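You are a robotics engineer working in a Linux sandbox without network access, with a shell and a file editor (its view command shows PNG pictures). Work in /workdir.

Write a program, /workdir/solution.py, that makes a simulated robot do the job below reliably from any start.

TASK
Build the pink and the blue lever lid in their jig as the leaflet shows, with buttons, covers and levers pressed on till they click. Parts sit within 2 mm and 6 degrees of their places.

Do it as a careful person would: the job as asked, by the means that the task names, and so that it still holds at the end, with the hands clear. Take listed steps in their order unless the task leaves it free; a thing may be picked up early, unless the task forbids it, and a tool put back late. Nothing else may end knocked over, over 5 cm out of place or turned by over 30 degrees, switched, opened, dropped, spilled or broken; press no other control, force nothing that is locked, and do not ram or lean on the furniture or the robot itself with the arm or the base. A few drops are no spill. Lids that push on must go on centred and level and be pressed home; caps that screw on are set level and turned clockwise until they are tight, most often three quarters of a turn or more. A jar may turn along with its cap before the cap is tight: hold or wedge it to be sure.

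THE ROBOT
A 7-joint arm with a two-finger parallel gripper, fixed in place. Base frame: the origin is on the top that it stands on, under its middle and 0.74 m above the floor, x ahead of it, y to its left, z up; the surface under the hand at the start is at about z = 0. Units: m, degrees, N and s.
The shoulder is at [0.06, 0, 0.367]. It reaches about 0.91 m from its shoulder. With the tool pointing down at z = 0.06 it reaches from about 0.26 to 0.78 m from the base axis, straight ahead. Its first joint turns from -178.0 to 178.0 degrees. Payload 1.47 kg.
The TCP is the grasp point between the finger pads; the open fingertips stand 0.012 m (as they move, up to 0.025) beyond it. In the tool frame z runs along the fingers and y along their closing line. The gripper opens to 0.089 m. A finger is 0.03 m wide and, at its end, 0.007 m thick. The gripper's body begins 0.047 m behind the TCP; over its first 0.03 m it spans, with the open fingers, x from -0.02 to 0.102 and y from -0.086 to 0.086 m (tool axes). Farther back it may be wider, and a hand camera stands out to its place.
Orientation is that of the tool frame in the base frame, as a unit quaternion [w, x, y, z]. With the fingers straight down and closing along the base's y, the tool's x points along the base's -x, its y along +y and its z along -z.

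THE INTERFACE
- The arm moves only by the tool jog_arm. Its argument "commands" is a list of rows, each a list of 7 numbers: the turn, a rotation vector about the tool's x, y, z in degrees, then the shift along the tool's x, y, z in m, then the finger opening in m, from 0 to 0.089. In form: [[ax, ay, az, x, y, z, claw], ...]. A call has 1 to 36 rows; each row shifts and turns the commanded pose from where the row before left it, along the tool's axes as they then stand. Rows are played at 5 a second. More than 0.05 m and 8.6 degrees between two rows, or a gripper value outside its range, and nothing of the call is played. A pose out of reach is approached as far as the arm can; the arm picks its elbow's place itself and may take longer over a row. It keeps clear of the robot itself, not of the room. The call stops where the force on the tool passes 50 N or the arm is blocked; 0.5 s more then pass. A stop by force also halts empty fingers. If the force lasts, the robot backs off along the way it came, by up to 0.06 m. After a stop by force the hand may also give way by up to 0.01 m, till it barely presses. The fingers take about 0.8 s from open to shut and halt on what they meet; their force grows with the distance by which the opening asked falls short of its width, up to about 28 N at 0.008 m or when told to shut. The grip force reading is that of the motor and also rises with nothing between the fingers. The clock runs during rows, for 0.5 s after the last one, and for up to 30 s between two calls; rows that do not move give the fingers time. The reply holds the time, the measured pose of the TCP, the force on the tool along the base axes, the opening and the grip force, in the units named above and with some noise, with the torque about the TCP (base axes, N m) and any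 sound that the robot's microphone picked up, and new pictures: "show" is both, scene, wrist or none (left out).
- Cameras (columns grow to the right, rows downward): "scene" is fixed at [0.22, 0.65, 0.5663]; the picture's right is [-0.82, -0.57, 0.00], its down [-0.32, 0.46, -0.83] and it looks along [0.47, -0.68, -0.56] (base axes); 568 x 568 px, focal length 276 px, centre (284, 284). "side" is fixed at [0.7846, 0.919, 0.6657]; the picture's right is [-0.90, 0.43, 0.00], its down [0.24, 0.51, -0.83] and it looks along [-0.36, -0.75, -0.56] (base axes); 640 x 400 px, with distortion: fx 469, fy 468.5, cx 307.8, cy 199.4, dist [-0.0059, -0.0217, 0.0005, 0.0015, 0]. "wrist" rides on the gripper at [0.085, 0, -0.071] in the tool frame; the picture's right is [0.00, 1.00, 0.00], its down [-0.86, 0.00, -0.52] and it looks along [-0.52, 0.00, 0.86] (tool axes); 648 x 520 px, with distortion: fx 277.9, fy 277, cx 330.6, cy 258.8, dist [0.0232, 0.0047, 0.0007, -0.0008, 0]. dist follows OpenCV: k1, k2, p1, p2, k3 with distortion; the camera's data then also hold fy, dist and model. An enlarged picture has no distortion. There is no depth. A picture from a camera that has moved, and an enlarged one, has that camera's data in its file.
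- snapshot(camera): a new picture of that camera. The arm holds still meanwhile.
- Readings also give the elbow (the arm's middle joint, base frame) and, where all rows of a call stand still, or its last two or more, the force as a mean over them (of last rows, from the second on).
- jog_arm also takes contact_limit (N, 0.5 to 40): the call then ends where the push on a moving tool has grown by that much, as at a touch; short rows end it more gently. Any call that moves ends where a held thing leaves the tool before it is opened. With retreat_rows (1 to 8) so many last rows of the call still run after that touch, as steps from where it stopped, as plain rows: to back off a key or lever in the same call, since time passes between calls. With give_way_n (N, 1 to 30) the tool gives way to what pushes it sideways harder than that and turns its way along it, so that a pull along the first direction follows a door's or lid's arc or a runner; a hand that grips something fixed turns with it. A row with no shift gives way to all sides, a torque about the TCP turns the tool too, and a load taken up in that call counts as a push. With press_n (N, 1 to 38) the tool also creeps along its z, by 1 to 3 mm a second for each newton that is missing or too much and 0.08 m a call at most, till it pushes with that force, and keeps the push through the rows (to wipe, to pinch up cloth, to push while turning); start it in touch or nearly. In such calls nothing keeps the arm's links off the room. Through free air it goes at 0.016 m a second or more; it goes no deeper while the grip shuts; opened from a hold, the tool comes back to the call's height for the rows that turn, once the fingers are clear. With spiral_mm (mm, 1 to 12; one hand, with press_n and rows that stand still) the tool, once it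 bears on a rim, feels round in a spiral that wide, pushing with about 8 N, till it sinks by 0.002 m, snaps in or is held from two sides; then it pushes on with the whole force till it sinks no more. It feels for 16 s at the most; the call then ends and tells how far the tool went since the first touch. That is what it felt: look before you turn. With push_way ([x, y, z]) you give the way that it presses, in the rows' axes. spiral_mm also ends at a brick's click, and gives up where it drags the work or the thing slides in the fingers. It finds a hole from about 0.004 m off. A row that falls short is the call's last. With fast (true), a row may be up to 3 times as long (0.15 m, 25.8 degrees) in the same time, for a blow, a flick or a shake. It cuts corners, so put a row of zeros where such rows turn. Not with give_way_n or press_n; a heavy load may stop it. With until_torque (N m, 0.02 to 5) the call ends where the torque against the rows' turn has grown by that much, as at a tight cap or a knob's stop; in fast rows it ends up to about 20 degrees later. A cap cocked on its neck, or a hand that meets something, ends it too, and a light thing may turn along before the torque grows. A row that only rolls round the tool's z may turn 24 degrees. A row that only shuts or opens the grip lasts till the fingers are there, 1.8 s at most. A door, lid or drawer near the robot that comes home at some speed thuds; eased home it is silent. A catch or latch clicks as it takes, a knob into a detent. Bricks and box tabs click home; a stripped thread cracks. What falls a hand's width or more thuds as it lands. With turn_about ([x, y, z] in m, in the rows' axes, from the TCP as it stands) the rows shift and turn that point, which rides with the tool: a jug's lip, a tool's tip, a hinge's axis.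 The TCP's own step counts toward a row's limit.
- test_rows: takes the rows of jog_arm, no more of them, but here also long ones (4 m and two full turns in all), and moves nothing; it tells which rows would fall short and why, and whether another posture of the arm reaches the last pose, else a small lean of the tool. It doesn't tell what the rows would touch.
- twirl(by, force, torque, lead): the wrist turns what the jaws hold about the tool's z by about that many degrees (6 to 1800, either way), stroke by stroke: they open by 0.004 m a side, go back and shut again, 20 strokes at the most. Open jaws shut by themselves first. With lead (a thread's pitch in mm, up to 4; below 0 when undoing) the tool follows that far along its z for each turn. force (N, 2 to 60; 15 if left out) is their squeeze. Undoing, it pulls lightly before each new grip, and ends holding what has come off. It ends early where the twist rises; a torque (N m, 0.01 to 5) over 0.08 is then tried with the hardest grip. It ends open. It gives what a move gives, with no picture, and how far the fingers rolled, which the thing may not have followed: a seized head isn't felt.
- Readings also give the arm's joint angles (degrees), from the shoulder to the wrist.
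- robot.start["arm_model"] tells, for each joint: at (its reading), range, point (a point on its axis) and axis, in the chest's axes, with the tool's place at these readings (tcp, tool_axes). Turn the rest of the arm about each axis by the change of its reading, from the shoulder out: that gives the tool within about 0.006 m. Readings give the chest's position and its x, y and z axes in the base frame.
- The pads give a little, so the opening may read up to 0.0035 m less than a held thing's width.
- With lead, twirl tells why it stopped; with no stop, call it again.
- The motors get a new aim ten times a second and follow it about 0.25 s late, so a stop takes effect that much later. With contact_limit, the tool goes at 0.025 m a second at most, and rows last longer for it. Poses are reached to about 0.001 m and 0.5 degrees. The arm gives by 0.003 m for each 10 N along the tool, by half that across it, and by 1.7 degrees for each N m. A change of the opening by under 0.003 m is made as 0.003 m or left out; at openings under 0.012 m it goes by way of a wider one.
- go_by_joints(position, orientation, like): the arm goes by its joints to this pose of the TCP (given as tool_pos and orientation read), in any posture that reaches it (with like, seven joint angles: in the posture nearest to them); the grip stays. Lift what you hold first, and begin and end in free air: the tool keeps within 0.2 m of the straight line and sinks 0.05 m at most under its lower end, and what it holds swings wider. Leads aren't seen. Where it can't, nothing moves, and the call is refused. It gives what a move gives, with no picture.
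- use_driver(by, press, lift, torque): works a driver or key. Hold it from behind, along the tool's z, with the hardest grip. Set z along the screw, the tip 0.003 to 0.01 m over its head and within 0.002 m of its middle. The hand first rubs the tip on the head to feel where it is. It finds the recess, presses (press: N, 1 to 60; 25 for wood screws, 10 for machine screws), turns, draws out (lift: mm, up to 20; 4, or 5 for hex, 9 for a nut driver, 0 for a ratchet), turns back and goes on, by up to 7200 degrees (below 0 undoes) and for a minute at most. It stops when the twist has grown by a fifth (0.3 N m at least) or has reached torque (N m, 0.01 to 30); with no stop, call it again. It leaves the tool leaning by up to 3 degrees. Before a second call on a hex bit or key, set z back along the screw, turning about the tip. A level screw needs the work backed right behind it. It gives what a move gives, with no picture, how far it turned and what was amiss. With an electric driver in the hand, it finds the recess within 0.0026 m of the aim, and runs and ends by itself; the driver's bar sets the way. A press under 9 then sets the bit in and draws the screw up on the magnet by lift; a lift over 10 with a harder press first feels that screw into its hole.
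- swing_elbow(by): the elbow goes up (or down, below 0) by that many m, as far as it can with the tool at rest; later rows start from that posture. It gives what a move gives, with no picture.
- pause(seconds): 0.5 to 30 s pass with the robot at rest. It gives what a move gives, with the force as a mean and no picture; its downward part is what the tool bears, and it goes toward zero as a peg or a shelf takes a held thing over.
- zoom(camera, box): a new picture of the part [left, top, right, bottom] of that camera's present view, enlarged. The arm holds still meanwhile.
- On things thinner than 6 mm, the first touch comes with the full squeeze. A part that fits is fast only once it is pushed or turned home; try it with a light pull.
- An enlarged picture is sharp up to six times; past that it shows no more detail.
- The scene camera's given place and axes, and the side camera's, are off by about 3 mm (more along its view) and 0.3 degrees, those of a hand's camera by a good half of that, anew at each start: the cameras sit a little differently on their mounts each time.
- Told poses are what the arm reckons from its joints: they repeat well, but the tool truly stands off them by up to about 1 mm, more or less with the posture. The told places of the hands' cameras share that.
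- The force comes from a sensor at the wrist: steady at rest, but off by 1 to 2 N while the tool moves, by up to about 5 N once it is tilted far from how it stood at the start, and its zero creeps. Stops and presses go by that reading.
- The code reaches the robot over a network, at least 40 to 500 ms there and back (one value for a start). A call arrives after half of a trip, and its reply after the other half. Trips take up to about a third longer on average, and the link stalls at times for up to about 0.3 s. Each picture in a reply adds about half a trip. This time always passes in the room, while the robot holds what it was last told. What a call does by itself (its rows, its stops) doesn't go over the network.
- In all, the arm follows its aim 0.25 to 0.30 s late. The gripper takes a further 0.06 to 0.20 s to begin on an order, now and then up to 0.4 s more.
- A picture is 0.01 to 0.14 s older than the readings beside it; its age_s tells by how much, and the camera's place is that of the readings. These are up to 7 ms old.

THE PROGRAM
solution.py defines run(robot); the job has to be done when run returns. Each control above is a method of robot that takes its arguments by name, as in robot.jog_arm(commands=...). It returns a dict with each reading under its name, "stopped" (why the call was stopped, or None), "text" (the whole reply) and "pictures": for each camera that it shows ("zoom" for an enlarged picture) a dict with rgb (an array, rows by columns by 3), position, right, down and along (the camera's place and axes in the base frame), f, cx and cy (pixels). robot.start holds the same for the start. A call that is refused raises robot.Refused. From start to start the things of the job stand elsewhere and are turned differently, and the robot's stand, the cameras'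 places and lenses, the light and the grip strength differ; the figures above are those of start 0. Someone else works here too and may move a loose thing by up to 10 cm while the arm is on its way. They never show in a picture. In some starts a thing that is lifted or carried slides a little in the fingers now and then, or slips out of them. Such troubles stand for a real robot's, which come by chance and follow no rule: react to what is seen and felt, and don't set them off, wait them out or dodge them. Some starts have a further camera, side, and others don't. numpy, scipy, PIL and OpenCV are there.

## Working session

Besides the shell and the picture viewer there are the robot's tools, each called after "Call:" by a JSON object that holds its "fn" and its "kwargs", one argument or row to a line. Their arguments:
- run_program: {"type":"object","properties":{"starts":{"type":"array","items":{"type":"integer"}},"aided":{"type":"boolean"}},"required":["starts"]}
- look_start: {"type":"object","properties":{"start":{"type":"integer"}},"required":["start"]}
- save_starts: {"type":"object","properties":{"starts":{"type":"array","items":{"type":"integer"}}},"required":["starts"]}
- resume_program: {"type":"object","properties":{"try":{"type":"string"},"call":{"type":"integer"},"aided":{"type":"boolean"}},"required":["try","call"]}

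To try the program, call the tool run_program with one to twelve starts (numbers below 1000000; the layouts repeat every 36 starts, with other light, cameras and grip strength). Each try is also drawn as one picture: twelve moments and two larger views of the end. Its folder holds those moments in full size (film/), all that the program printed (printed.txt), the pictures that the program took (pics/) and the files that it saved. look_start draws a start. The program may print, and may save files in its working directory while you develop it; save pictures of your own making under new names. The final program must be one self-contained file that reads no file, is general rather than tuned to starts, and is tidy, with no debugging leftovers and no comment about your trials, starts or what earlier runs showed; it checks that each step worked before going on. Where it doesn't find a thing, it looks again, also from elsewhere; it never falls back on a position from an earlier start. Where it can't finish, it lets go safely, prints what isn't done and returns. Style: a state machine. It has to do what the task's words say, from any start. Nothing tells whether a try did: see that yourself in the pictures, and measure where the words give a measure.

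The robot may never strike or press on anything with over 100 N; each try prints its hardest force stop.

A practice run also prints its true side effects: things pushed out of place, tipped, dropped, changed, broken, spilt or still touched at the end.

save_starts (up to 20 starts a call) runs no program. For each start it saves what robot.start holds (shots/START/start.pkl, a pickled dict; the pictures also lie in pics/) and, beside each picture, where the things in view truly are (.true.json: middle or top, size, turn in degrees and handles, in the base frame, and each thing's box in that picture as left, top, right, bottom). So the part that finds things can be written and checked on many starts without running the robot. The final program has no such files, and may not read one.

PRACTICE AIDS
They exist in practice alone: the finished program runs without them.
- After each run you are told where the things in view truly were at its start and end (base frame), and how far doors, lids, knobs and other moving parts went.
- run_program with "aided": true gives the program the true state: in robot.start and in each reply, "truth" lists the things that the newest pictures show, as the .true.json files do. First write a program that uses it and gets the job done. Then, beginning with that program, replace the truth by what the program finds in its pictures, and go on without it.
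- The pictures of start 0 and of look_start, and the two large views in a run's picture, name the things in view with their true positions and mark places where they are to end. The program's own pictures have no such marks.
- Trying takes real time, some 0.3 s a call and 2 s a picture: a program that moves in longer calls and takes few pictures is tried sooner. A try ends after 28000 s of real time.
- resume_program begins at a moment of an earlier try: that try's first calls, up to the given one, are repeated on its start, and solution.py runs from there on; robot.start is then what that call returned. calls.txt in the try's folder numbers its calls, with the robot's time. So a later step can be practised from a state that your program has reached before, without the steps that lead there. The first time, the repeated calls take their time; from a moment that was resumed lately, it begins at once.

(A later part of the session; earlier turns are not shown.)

View /tmp/a.png

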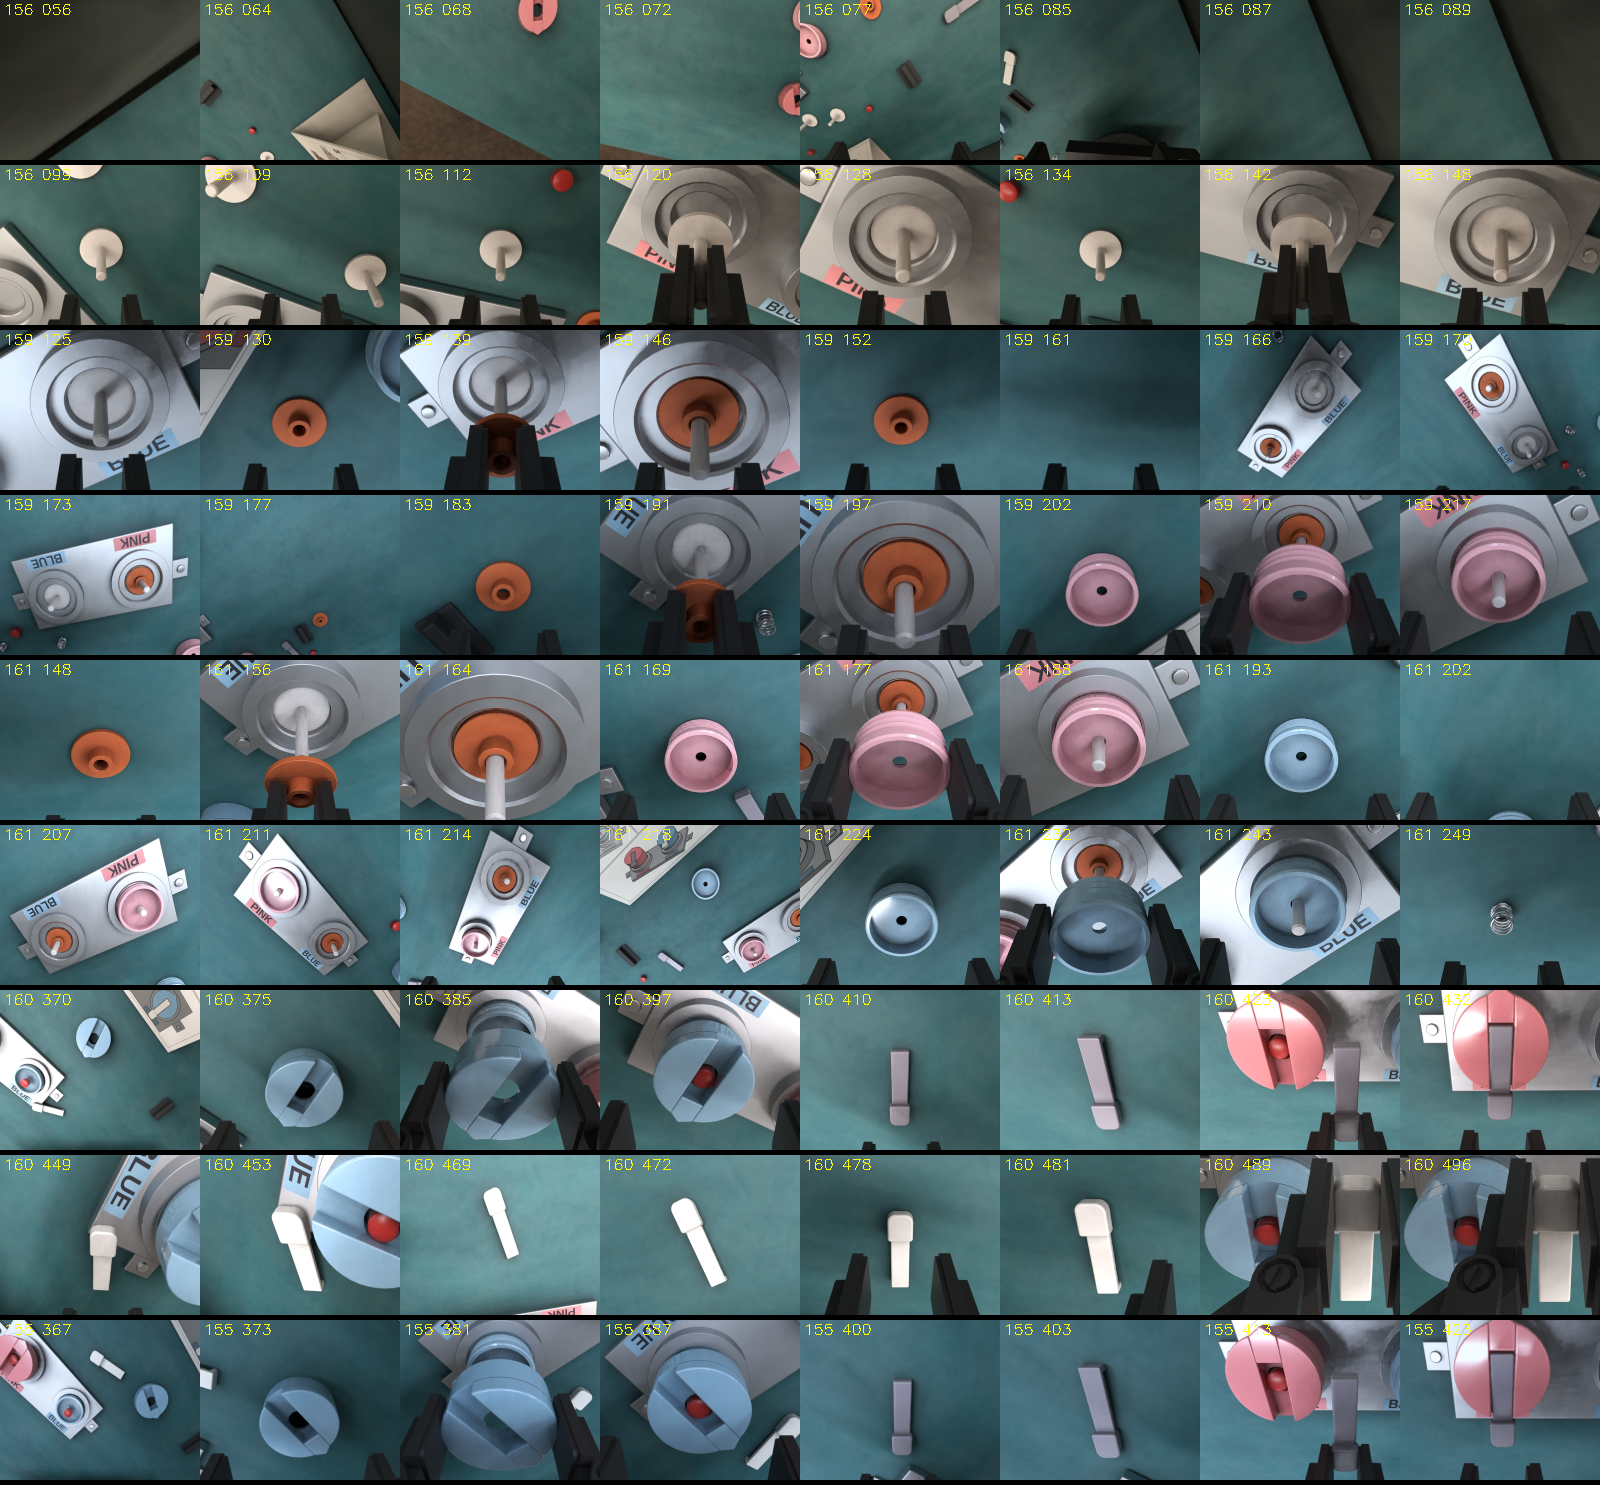

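```bash
cd /workdir; sed -n 420,960p solution.py | head -c 29500
```

```text
    @cached_property
    def slopes(self):
        """The colours' slopes along the rows and along the columns, in units of the picture's grain."""
        smooth = cv2.GaussianBlur(self.rgb.astype(np.float32), (0, 0), 1.0)
        across, down = (cv2.Sobel(smooth, -1, *order, scale=1 / 8) for order in ((1, 0), (0, 1)))
        grain = 1.0 + 1.5 * np.median(norm(across[::4, ::4], axis=-1))
        return across / grain, down / grain

    @cached_property
    def tones(self):
        """Each pixel's redness, brightness and blueness, as logarithms."""
        red, green, blue = np.log(cv2.GaussianBlur(self.rgb.astype(np.float32), (0, 0), 1) + 10).transpose(2, 0, 1)
        return np.dstack([red - green, green, blue - green])

    @cached_property
    def contrasts(self):
        """How each pixel's tones differ from those of the green bench top round it."""
        red, _, blue = self.tones.transpose(2, 0, 1)
        green = (red < -0.22) & (red + blue < -0.18)
        usual = np.median(blue[green]) if green.any() else 0
        top = cv2.erode(np.uint8(green & (cv2.blur(blue, (5, 5)) < usual + 0.05)), np.ones((7, 7)))
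        sums = cv2.resize(np.dstack([self.tones, np.ones_like(red)]) * top[..., None], None, fx=0.125, fy=0.125,
                          interpolation=cv2.INTER_AREA)
        near, far = (cv2.GaussianBlur(sums, (0, 0), reach) for reach in (2.5, 12))
        sums = near + 0.01 * far + 1e-5 * sums.mean((0, 1))
        return self.tones - cv2.resize(sums[..., :3] / (sums[..., 3:] + 1e-12), tuple(self.size))

    @cached_property
    def covered(self):
        """How surely each pixel shows something on the bench top, from 0 to 1; slits and bores count as covered."""
        red, bright, blue = self.contrasts.transpose(2, 0, 1)
        strangeness = np.maximum(red + 0.8 * blue.clip(0) + 0.3 * (bright - 0.15).clip(0), 2.4 * cv2.blur(blue, (3, 3)))
        covered = np.clip(strangeness / 0.16 - 0.5, 0, 1)
        covered = cv2.morphologyEx(covered, cv2.MORPH_CLOSE, disc(1.2 * self.bench_scale))
        _, labels, stats, _ = cv2.connectedComponentsWithStats(np.uint8(covered < 0.7))
        return np.maximum(covered, ((stats[:, 4] < 90 * self.bench_scale ** 2)[labels]) & (labels > 0))

    @cached_property
    def stencil(self):
        """A view that shows no other edges than those against the bench top."""
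        cx, cy = self.centre + 0.5
        picture = {"rgb": np.dstack([60 * self.covered] * 3), "f": self.focal, "cx": cx, "cy": cy}
        return View(picture, self.pose, self.screens)

    @cached_property
    def colours(self):
        """For each colour's name the pixels that may have it. Glare turns any colour white."""
        red, _, blue = self.tones.transpose(2, 0, 1)
        bright = self.contrasts[..., 1]
        plain = (red > -0.13) & (red < 0.18) & (abs(blue) < 0.18)
        glare = 0.7 * (plain & (bright > 0.5))
        brush = disc(2 * self.bench_scale)
        glints = cv2.dilate(cv2.morphologyEx(bright, cv2.MORPH_TOPHAT, brush), brush)
        return {"pale": plain * np.clip(1 + 2 * bright, 0, 1), "black": plain * np.clip(-8 * bright, 0, 1),
                "grey": 1.0 * (red < 0.18), "wire": (red < 0.18) * np.clip(8 * glints - 0.6, 0, 1),
                "orange": 1.0 * ((red > 0.2) & (blue < -0.15)),
                "red": np.maximum((red > 0.35) & (blue > -0.22), 0.5 * (red > 0.12)),
                "pink": np.maximum((red > 0.1) & (red < 0.75) & (blue > -0.15), glare),
                "blue": np.maximum((red < -0.03) & (blue - red > 0.12), glare)}

    def outlines(self, shape, pose, grow=0):
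        """Convex polygons that make up the silhouette of the shape, grown by so much."""
        steps = grow * CUBE if grow else np.zeros((1, 3))
        solids = [self.ahead(moved(pose, solid[:, None] + steps).reshape(-1, 3)) for solid in shape.solids]
        return [cv2.convexHull(np.float32(self.project(corners)))[:, 0] for corners in solids if len(corners)]

    def ahead(self, corners):
        """The corners of as much of a convex solid as lies ahead of the camera."""
        depths = (corners - self.eye) @ self.pose[:3, 2] - 25
        front = depths > 0
        shares = depths[front, None] / (depths[front, None] - depths[~front])
        cuts = corners[front, None] + shares[..., None] * (corners[~front] - corners[front, None])
        return np.vstack([corners[front], cuts.reshape(-1, 3)])

    def silhouette(self, things, grow=0):
        """The pixels that the things cover, each grown by so many times its margin."""
        return painted([outline for thing in things for outline in
                        self.outlines(thing.shape, thing.pose, grow * thing.margin)], self.size) > 0

    def edges_near(self, pixels, normals, reach):
        """Offsets and weights of the four clearest edges that cross each pixel's normal within reach."""
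        steps = np.arange(-np.ceil(reach) - 1, np.ceil(reach) + 1.1, 0.7)
        spots = (pixels[:, None] + normals[:, None] * steps[:, None]).astype(np.float32)
        across, down = (cv2.remap(slope, spots, None, cv2.INTER_LINEAR) for slope in self.slopes)
        nx, ny = normals.astype(np.float32).T[:, :, None, None]
        strength = norm(across * nx + down * ny, axis=-1)
        aligned = np.maximum(strength - 1.2 * norm(down * nx - across * ny, axis=-1), 0)[:, 1:-1]
        before, here, after = strength[:, :-2], strength[:, 1:-1], strength[:, 2:]
        weights = ((here > before) & (here >= after)) * aligned ** 2 / (aligned ** 2 + 1 + 2 * aligned)
        offsets = steps[1:-1] + 0.35 * (before - after) / np.minimum(before - 2 * here + after, -1e-6)
        best = np.argsort(-weights, axis=1)[:, :4]
        return np.take_along_axis(offsets, best, 1).clip(-999, 999), np.take_along_axis(weights, best, 1)


Fit = namedtuple("Fit", "pose support seen")


def sight_lines(view, shape, pose, screens):
    """The shape's visible edge points and, for each, the normal in the picture."""
    lines = shape.lines(moved(inverse(pose), view.eye))
    points, tangents = moved(pose, lines[:, :3]), lines[:, 3:] @ pose[:3, :3].T
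    along = view.project(points + 0.1 * tangents) - view.project(points)
    keep = view.shows(points, [Thing("", shape, pose), *screens]) & (norm(along, axis=1) > 0.03 * view.scale(points))
    return points[keep], unit(along[keep]) @ [[0, 1], [-1, 0]]


def fit(shape, pose, views, spread, screens=(), axes=SAME, pivot=None, mount_spread=(0,) * 6):
    """Moves a shape till its edges lie on those in the views.

    The spread says how far off the pose may be: three shifts along the axes, and three turns about
    them through the pivot. With a mount_spread the views' common camera mount is corrected as well.
    The support is the share of the visible edges that were found.
    """
    spreads = np.array([*spread, *mount_spread], float)
    free = spreads > 0
    pivot = shape.middle if pivot is None else pivot
    basis = axes[:3, :3]
    total = np.zeros(free.sum())
    random = np.random.default_rng(0)
    support = seen = 0
    for scatter, starts in ((1, 60), (0.4, 20), (0.1, 1), (0.03, 1)):
        origin = moved(pose, pivot)
        gathered = []
        for view in views:
            points, normals = sight_lines(view, shape, pose, screens)
            if len(points) < 5:
                continue
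            pixels, scale = view.project(points), view.scale(points)
            slant = -((pixels - view.centre) * normals).sum(1) / view.focal
            camera = view.pose[:3, :3]
            pull = np.c_[normals, slant] @ camera.T
            effect = np.c_[pull @ basis, np.radians(np.cross(points - origin, pull)) @ basis,
                           -pull @ camera, -np.radians(np.cross(points - view.eye, pull)) @ camera]
            effect = effect[:, free] * spreads[free]
            blur = max(0.2, 0.8 / np.median(scale))
            reach = 2.2 * scatter * np.percentile(norm(effect, axis=1), 90) + 4 * blur
            offsets, weights = view.edges_near(pixels, normals, reach * np.median(scale))
            gathered.append((effect, offsets / scale[:, None], weights, np.full(len(points), blur)))
        if not gathered:
            return Fit(pose, 0, 0)
        effect, offsets, weights, blur = (np.concatenate(column) for column in zip(*gathered))
        tries = scatter * random.normal(size=(starts, len(total))) * (np.arange(starts) > 0)[:, None]
        step, support = settle(effect, offsets, weights, blur, tries, total, scatter)
        seen = len(effect) * shape.step
        total += step
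        change = np.zeros(12)
        change[free] = step * spreads[free]
        pose = frame(origin + basis @ change[:3], basis @ change[3:6]) @ frame(-origin) @ pose
        for view in views:
            view.pose = view.pose @ frame(change[6:9], change[9:])
    return Fit(pose, support, seen)


def settle(effect, offsets, weights, blur, tries, total, scatter):
    """Lets each try slide onto the nearest edges; gives the best one and its support."""
    count = effect.shape[1]
    worth = min(0.25, 60 / len(effect))
    products = (effect[:, :, None] * effect[:, None]).reshape(len(effect), -1)
    wide = 0.4 * scatter * np.percentile(norm(effect, axis=1), 75)
    for share in (1, 0.7, 0.5, 0.3, 0.15, 0, 0, 0):
        width = blur + share * wide
        misses = offsets - (tries @ effect.T)[..., None]
        pulls = weights * np.exp(-0.5 * (misses / width[:, None]) ** 2)
        held = pulls.sum(-1)
        trust = worth * np.minimum(held, 1) / width ** 2
        miss = (pulls * misses).sum(-1) / (held + 1e-9)
        stiffness = (trust @ products).reshape(-1, count, count) + np.eye(count)
        tries = tries + np.linalg.solve(stiffness, ((trust * miss) @ effect - total - tries)[..., None])[..., 0]
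    found = pulls.max(-1)
    best = np.argmax(worth * found.sum(1) - 0.25 * ((total + tries) ** 2).sum(1))
    return tries[best], found[best].mean()


# --------------------------------------------------------------------- arm

PIVOT = 60 * X
SHOULDER = PIVOT + 367 * Z
WRIST = -247 * Z  # in the tool's axes
OPEN = 89


def polar(pose):
    """A hand pose as azimuth, radius, height, two leans and spin; at no spin the camera is outermost."""
    offset = place_of(pose) - PIVOT
    local = turned(Z, -heading_of(offset)) @ pose
    lean = swing(-Z, local[:3, 2])
    spin = heading_of((frame(turn=-lean) @ local)[:3, 0])
    return np.array([heading_of(offset), norm(offset[:2]), offset[2], lean[0], lean[1], spin])


def spin_of(pose):
    """The spin of a hand whose closing line is level."""
    return wrapped(heading_of(pose[:3, 1]) + 90 - heading_of(place_of(pose) - PIVOT))


def from_polar(azimuth, radius, height, roll, pitch, spin):
    return (frame(PIVOT + compass(azimuth) * radius + Z * height, Z * azimuth) @ frame(turn=(roll, pitch, 0))
            @ turned(Z, spin) @ turned(X, 180))


def sweep(start, goal, step=36):
    """The poses of an arc round the robot, close enough together for rows of a move."""
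    first, last = polar(start), polar(goal)
    change = last - first
    length = norm([np.radians(change[0]) * max(first[1], last[1]), change[1], change[2]])
    leaning = norm(change[3:5])
    angle = abs(change[0] + change[5]) + leaning + abs(change[0]) * np.radians(norm(last[3:5]) + leaning)
    count = int(max(1, np.ceil(length / step), np.ceil(angle / 8)))
    return [from_polar(*first + change * (k + 1) / count) for k in range(count)]


def line(start, goal, step=36):
    """The poses of a straight move."""
    change = inverse(start) @ goal
    shift, turn = place_of(change), turn_of(change)
    count = int(max(1, np.ceil(norm(shift) / step), np.ceil(norm(turn) / 8)))
    return [start @ frame(shift * (k + 1) / count, turn * (k + 1) / count) for k in range(count)]


def between(*stops):
    """The postures of straight moves by the joints from stop to stop."""
    return [joints for first, last in zip(stops, stops[1:])
            for joints in np.linspace(first, last, 2 + int((abs(last - first) * [4, 4, 3, 3, 2, 2, 1]).max() / 8))]


def raised(pose, by):
    return frame(Z * by) @ pose


def backed(pose, by):
    return pose @ frame(-Z * by)


def stretch(pose):
    """How far the wrist is from the shoulder."""
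    return norm(moved(pose, WRIST) - SHOULDER)


def is_roomy(pose):
    """Whether the arm has room for small moves to all sides; more folded than that, it tends to swing its elbow."""
    return stretch(pose) > 232


def agree(first, second, shift, turn):
    change = inverse(first) @ second
    return norm(place_of(change)) < shift and norm(turn_of(change)) < turn


class Chain:
    """The arm's joints, from the model that the robot gives of itself."""

    def __init__(self, start, tool):
        model, chest = start["arm_model"], np.array(start["chest axes"])
        self.zero, self.tool = np.array(model["at"]), tool
        self.low, self.high = np.array(model["range"]).T + [[6], [-6]]
        self.low[3], self.high[3] = 36, self.high[3] + 4  # the elbow may fold nearly shut, but not stretch out
        self.points = (np.array(model["point"]) @ chest + start["chest position"]) * 1000
        self.axes = unit(np.array(model["axis"]) @ chest)

    def forward(self, joints):
        """The tool's pose, and each joint's place and axis."""
        pose, points, axes = SAME, [], []
        for point, axis, angle in zip(self.points, self.axes, joints - self.zero):
            points.append(moved(pose, point))
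            axes.append(pose[:3, :3] @ axis)
            step = turned(axis, angle)
            step[:3, 3] = point - step[:3, :3] @ point
            pose = pose @ step
        return pose @ self.tool, np.array(points), np.array(axes)

    def solve(self, goal, joints, rounds, ease=np.ones(7), slack=0):
        """The posture near this one that reaches the goal within the joints' ranges, or None."""
        for _ in range(rounds):
            pose, points, axes = self.forward(joints)
            twist = cv2.Rodrigues(goal[:3, :3] @ pose[:3, :3].T)[0].ravel()
            error = np.r_[place_of(goal) - place_of(pose), 200 * twist]
            if norm(error) < 0.5:
                return joints if ((joints > self.low - slack) & (joints < self.high + slack)).all() else None
            effect = np.c_[np.cross(axes, place_of(pose) - points), 200 * axes].T * ease
            step = ease * np.degrees(effect.T @ np.linalg.solve(effect @ effect.T + 30 * np.eye(6), error))
            joints = joints + step / max(1, abs(step).max() / 20)
        return None

    def plain(self, goal):
        """The posture for a goal that keeps the elbow upright, or None."""
        azimuth, radius, *_, spin = polar(goal)
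        guess = np.array([azimuth, radius / 10 - 15, 0, 200 - radius / 5, 0, radius / 12, -spin])
        return self.solve(goal, guess, 25, np.array([1, 1, 0.3, 1, 1, 1, 1]))

    def follow(self, poses, joints):
        """The postures in which the arm would pass the poses, or None."""
        postures, slack = [], np.maximum(joints - self.high, self.low - joints).clip(0) + 1
        for pose in poses:
            joints = self.solve(pose, joints, 8, slack=slack)
            if joints is None:
                return None
            postures.append(joints)
        return postures

    def crossings(self, first, last):
        """Rows of postures that lead from one to another: straight by the joints, or with the hand kept to an arc."""
        yield np.linspace(first, last, 2 + int(abs(last - first)[0] / 70))
        arc = np.linspace(polar(self.forward(first)[0]), polar(self.forward(last)[0]), 5)
        stops = [self.solve(from_polar(*place), guess, 25) for place, guess in zip(arc, np.linspace(first, last, 5))]
        if all(stop is not None for stop in stops):
            yield stops

    def balls(self, joints):
        """Rows of (x, y, z, radius) that cover the arm from the upper arm to the wrist."""
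        tool, points, axes = self.forward(joints)
        wrist = moved(tool, WRIST)
        links = ((points[1], points[2], 60), (points[3], points[5], 66), (points[5], wrist, 58),
                 (wrist, moved(tool, -160 * Z), 48), (points[3] - 45 * axes[3], points[3] + 45 * axes[3], 58))
        return np.vstack([np.c_[np.linspace(a, b, 6), np.full(6, radius)] for a, b, radius in links])


class Arm:
    """The robot's controls in millimetres. The aim is the pose that the robot was last told."""

    def __init__(self, robot):
        self.robot = robot
        self.clicks = 0
        self.read(robot.start)
        self.aim, self.claw = self.pose, min(self.gap, OPEN)
        self.chain = Chain(robot.start, self.pose)

    def read(self, reply):
        turn = Rotation.from_quat(np.roll(reply["orientation"], -1)).as_rotvec(degrees=True)
        self.pose = frame(np.array(reply["tool_pos"]) * 1000, turn)
        self.joints = np.array(reply["joint angles"], float)
        self.gap = reply["finger_gap"] * 1000
        self.force = np.array(reply.get("mean force", reply["wrist_force"]), float)
        self.stopped = reply["stopped"]
        self.clicks += any(sound in str(reply.get("heard", "")) for sound in ("snap", "click"))

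    def play(self, poses, claw=None, **options):
        """Goes through the poses; False if the robot stopped on the way."""
        self.claw = self.claw if claw is None else claw
        for first in range(0, len(poses), 36):
            path = [self.aim, *poses[first:first + 36]]
            steps = [inverse(a) @ b for a, b in zip(path, path[1:])]
            rows = [[*turn_of(step).tolist(), *(place_of(step) / 1000).tolist(), self.claw / 1000] for step in steps]
            self.read(self.robot.jog_arm(commands=rows, **options))
            self.aim = path[-1]
            if self.stopped:
                self.aim = self.pose.copy()
                if "contact_limit" in options:
                    way = unit(place_of(path[-1]) - place_of(path[0]))
                    self.aim = frame(way * (way @ (place_of(self.pose) - place_of(path[0])))) @ path[0]
                return False
        return True

    def go(self, goal, step=36, **options):
        """A straight move through free air, after which aim and pose have to agree."""
        arrived = self.play(line(self.aim, goal, step), **options)
        self.trim()
        return arrived

    def trim(self):
        """Draws the aim toward the pose, so that small errors in keeping track of it die away."""
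        error = inverse(self.aim) @ self.pose
        share = 1 if norm(place_of(error)) > 2.5 else 0.12
        self.aim = self.aim @ frame(share * place_of(error), share * turn_of(error))

    def feel(self, goal, limit, step=3):
        """A slow straight move, slowest toward its end, that stops at a touch; True if it touched."""
        poses = [self.aim, *line(self.aim, goal, step)]
        near = max(0, len(poses) - 1 - round(6 / step))
        return not self.play(poses[1:near + 1] + line(poses[near], goal, step / 2), contact_limit=limit)

    def centre(self, goal, within, point=(0, 0, 0)):
        """Overdrives the aim sideways, since the joints stick a little, till this point of the hand is at its goal."""
        for _ in range(4):
            error = (moved(goal, point) - moved(self.pose, point)) * (1, 1, 0)
            if norm(error) > within:
                self.play([frame(0.7 * error) @ self.aim])

    def rub(self, depth, radius):
        """Bears down and goes round a small circle, so that what is held slips off a rim."""
        low = raised(self.aim, -depth)
        self.play([low, *(frame(radius * way) @ low for way in compass(np.arange(0, 361, 45))), low])

    def grip(self, claw):
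        self.play([self.aim], claw)

    def rest(self):
        self.read(self.robot.pause(seconds=0.5))

    def take_posture(self, joints):
        """Goes straight by the joints; False if the robot stopped on the way."""
        goal = self.chain.forward(joints)[0]
        turn = np.roll(Rotation.from_matrix(goal[:3, :3]).as_quat(), 1)
        self.read(self.robot.go_by_joints(position=(place_of(goal) / 1000).tolist(), orientation=turn.tolist(),
                                          like=joints.tolist()))
        self.aim = self.pose if self.stopped else goal
        return not self.stopped


# ----------------------------------------------------------------- finding

def find_leaflet(views):
    """Tries every place and heading for a sheet that is brighter than what lies round it."""
    up = unit(np.array([0, -149, 266]))
    corners = [Y * 95 + X * x + up * s for x, s in ((-210, 0), (210, 0), (210, 305), (-210, 305))]
    border = strokes(zip(corners, np.roll(corners, -1, 0)), 50)
    outward = 16 * np.cross(border[:, 3:], np.cross(X, up))
    grid = np.array(list(product(range(-300, 900, 20), range(-800, 800, 20), [0])))
    places = grid[abs(norm(grid - PIVOT, axis=1) - 580) < 280]
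    headings = np.arange(0, 360, 5)
    scores = np.zeros((len(headings), len(places)))
    for view in views:
        bright = cv2.blur(cv2.morphologyEx(view.rgb.min(-1), cv2.MORPH_CLOSE, np.ones((3, 3))), (3, 3)) / np.float32(80)
        for row, heading in zip(scores, headings):
            facing = (view.eye - places) @ compass(heading + 90) > 0
            probes = places[facing, None] + moved(turned(Z, heading), border[:, :3] + [outward, -outward])[:, None]
            if facing.any():
                outer, inner = (cv2.remap(bright, view.project(side).astype(np.float32), None, cv2.INTER_LINEAR,
                                          borderValue=np.nan) for side in probes)
                row[facing] += np.nan_to_num(np.clip(inner - outer, -1, 1)).mean(1)
    row, column = np.unravel_index(scores.argmax(), scores.shape)
    away = (PIVOT - places[column]) @ compass(headings[row] + 90) < 0
    pose = frame(places[column], Z * (headings[row] + 180 * away))
    return fit(LEAFLET, pose, views, (12, 12, 0, 0, 0, 3))


def lying(shape, turn, heading, place):
    """The pose in which the shape, turned so, lies on the bench with its middle over the place."""
    pose = turned(Z, heading) @ frame(turn=turn)
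    return frame([*(place - moved(pose, shape.middle))[:2], -moved(pose, shape.corners)[:, 2].min()]) @ pose


def end_for_end(shape, pose):
    return pose @ frame(2 * shape.middle * Z, 180 * X)


Match = namedtuple("Match", "pose area share shown")


class Patch:
    """The part of a view round one spot that is not bench top, at about a pixel to the millimetre."""

    def __init__(self, view, spot, clear, size):
        self.view, self.bench = view, clear
        rows, columns = np.nonzero(spot)
        self.place = view.on_level(np.array([columns.mean(), rows.mean()]), 8)
        self.zoom = min(1, 1.3 / view.scale(self.place), 200 / size / view.scale(self.place))
        self.unit = self.zoom * view.scale(self.place)
        rim = size * view.scale(self.place)
        self.corner = np.array([columns.min(), rows.min()]) - rim
        self.size = np.int32((np.array([np.ptp(columns), np.ptp(rows)]) + 2 * rim) * self.zoom)
        self.clear, self.spot = self.cut(clear), self.cut(spot)
        self.covered = self.cut(view.covered) * self.clear

    def cut(self, picture):
        shift = np.c_[np.eye(2), -self.corner] * self.zoom
        return cv2.warpAffine(cv2.blur(np.float32(picture), (round(1 / self.zoom),) * 2), shift, tuple(self.size))

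    def evidence(self, colour):
        """Above zero where a pixel speaks for a thing of this colour, below where it speaks against one."""
        return self.covered * (1.2 * self.cut(self.view.colours[colour]) + 0.8) - self.clear

    def match(self, shape, pose, evidence, slide=True):
        """The pose slid to where its silhouette gathers most evidence."""
        outlines = [(outline - self.corner) * self.zoom for outline in self.view.outlines(shape, pose)]
        low, high = np.floor(np.vstack(outlines).min(0)), np.ceil(np.vstack(outlines).max(0))
        if (high - low >= self.size - 1).any():
            return Match(pose, 0, 0, 0)
        mask = np.float32(painted([outline - low for outline in outlines], np.int32(high - low + 1)))
        sums = cv2.matchTemplate(evidence, mask, cv2.TM_CCORR)
        if slide:
            sums *= cv2.matchTemplate(self.spot, mask, cv2.TM_CCORR) > 0.3 * min(mask.sum(), self.spot.sum())
            x, y = cv2.minMaxLoc(sums)[3]
            middle = moved(pose, shape.middle)
            pixel = self.view.project(middle) + ((x, y) - low) / self.zoom
            pose = frame(self.view.on_level(pixel, middle[2]) - middle) @ pose
        else:
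            x, y = np.int32(low.clip(0, np.array(sums.shape[::-1]) - 1))
        shown = (self.clear[y:y + mask.shape[0], x:x + mask.shape[1]] * mask).sum() / mask.sum()
        return Match(pose, sums[y, x] / self.unit ** 2, sums[y, x] / mask.sum() / max(shown, 0.5), shown)

    def guesses(self, kind):
        """For each way in which a kind can lie: its colour, the evidence for it and its matches, the best first."""
        colour = max(kind.colours, key=lambda name: (self.evidence(name) * self.spot).sum())
        evidence = self.evidence(colour)
        if (evidence.clip(0) * self.spot).sum() < 0.12 * (kind.shape.radius * self.unit) ** 2:
            return
        groups = []
        for turn in kind.lies:
            level = max(np.abs(turn)) in (0, 180)
            count = 1 if kind.is_round and level else 12 if kind.shape.radius < 12 else 36 if kind.name != "jig" else 72
            groups.append([self.match(kind.shape, lying(kind.shape, turn, heading, self.place), evidence)
                           for heading in np.arange(count) * 360 / count])
        for matches in [sum(groups, [])] if kind.name == "spring" else groups:
            yield colour, evidence, sorted(matches, key=lambda match: -match.area)

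    def refined(self, kind, match, evidence, screens):
        """A match's pose fitted to the picture's details, and the match for that pose."""
        if kind.name == "spring":
            fits = coil_fits(self.view, moved(match.pose, SPRING.middle), self.bench)
            return max(fits, key=lambda found: found.support), match
        level = kind.is_round and abs(match.pose[2, 2]) > 0.99
        turn, loose = 0 if level else 8 if kind.shape.radius < 100 else 3, kind.name == "lever"
        found = fit(kind.shape, match.pose, [self.view], (1.5, 1.5, 5 * loose, 2 * loose, 6 * loose, turn), screens,
                    axes=turned(Z, heading_of(match.pose[:3, 0])))
        return found, self.match(kind.shape, found.pose, evidence, slide=False)


def support_of(shape, pose, view, screens, blur, zone=None):
    """The share of the shape's visible edges, or of those in a zone, that the picture shows to within the blur."""
    points, normals = sight_lines(view, shape, pose, screens)
    if zone:
        inside = zone.distance(moved(inverse(pose), points)) < 0
        points, normals = points[inside], normals[inside]
    if len(points) < 5:
        return 0
    scale = view.scale(points)
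    offsets, weights = view.edges_near(view.project(points), normals, 3 * blur * np.median(scale))
    return (weights * np.exp(-0.5 * (offsets / scale[:, None] / blur) ** 2)).max(1).mean()


def pointed(cover, view):
    """A cover's pose, or that pose turned by half: whichever has pointer and open end where the view shows them."""
    poses = cover.pose, cover.pose @ turned(Z, 180)
    return max(poses, key=lambda pose: support_of(COVER, pose, view, (), 0.8, SLOT_ENDS))


def coil_fits(view, place, bench):
    """A fit for each way in which a spring can stand or lie near the place, with its likeness as the support."""
    scale = view.scale(place)
    zoom = min(1.5, 4 / scale)
    corner, fine = view.project(place) - 17 * scale, scale * zoom
    half = int(12.5 * fine)
    wire = np.float32(view.contrasts[..., 0] + 0.3 * view.contrasts[..., 1].clip(0)) * bench
    wire = cv2.GaussianBlur(wire, (0, 0), 0.4 / zoom)
    wire = cv2.warpAffine(wire, np.c_[np.eye(2), -corner] * zoom, (int(34 * fine),) * 2)
    fits = []
    for (tilt, heading), roll in product([(0, 0), *product([90], range(0, 180, 5))], range(0, 360, 30)):
        pose = lying(SPRING, Y * tilt, heading, place) @ turned(Z, roll)
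        middle = moved(pose, SPRING.middle)
        pixels = (view.project(moved(pose, COIL)) - view.project(middle)) * zoom + half
        drawn = cv2.polylines(np.zeros((2 * half, 2 * half), np.uint8), [np.int32(8 * pixels)], False, 255,
```

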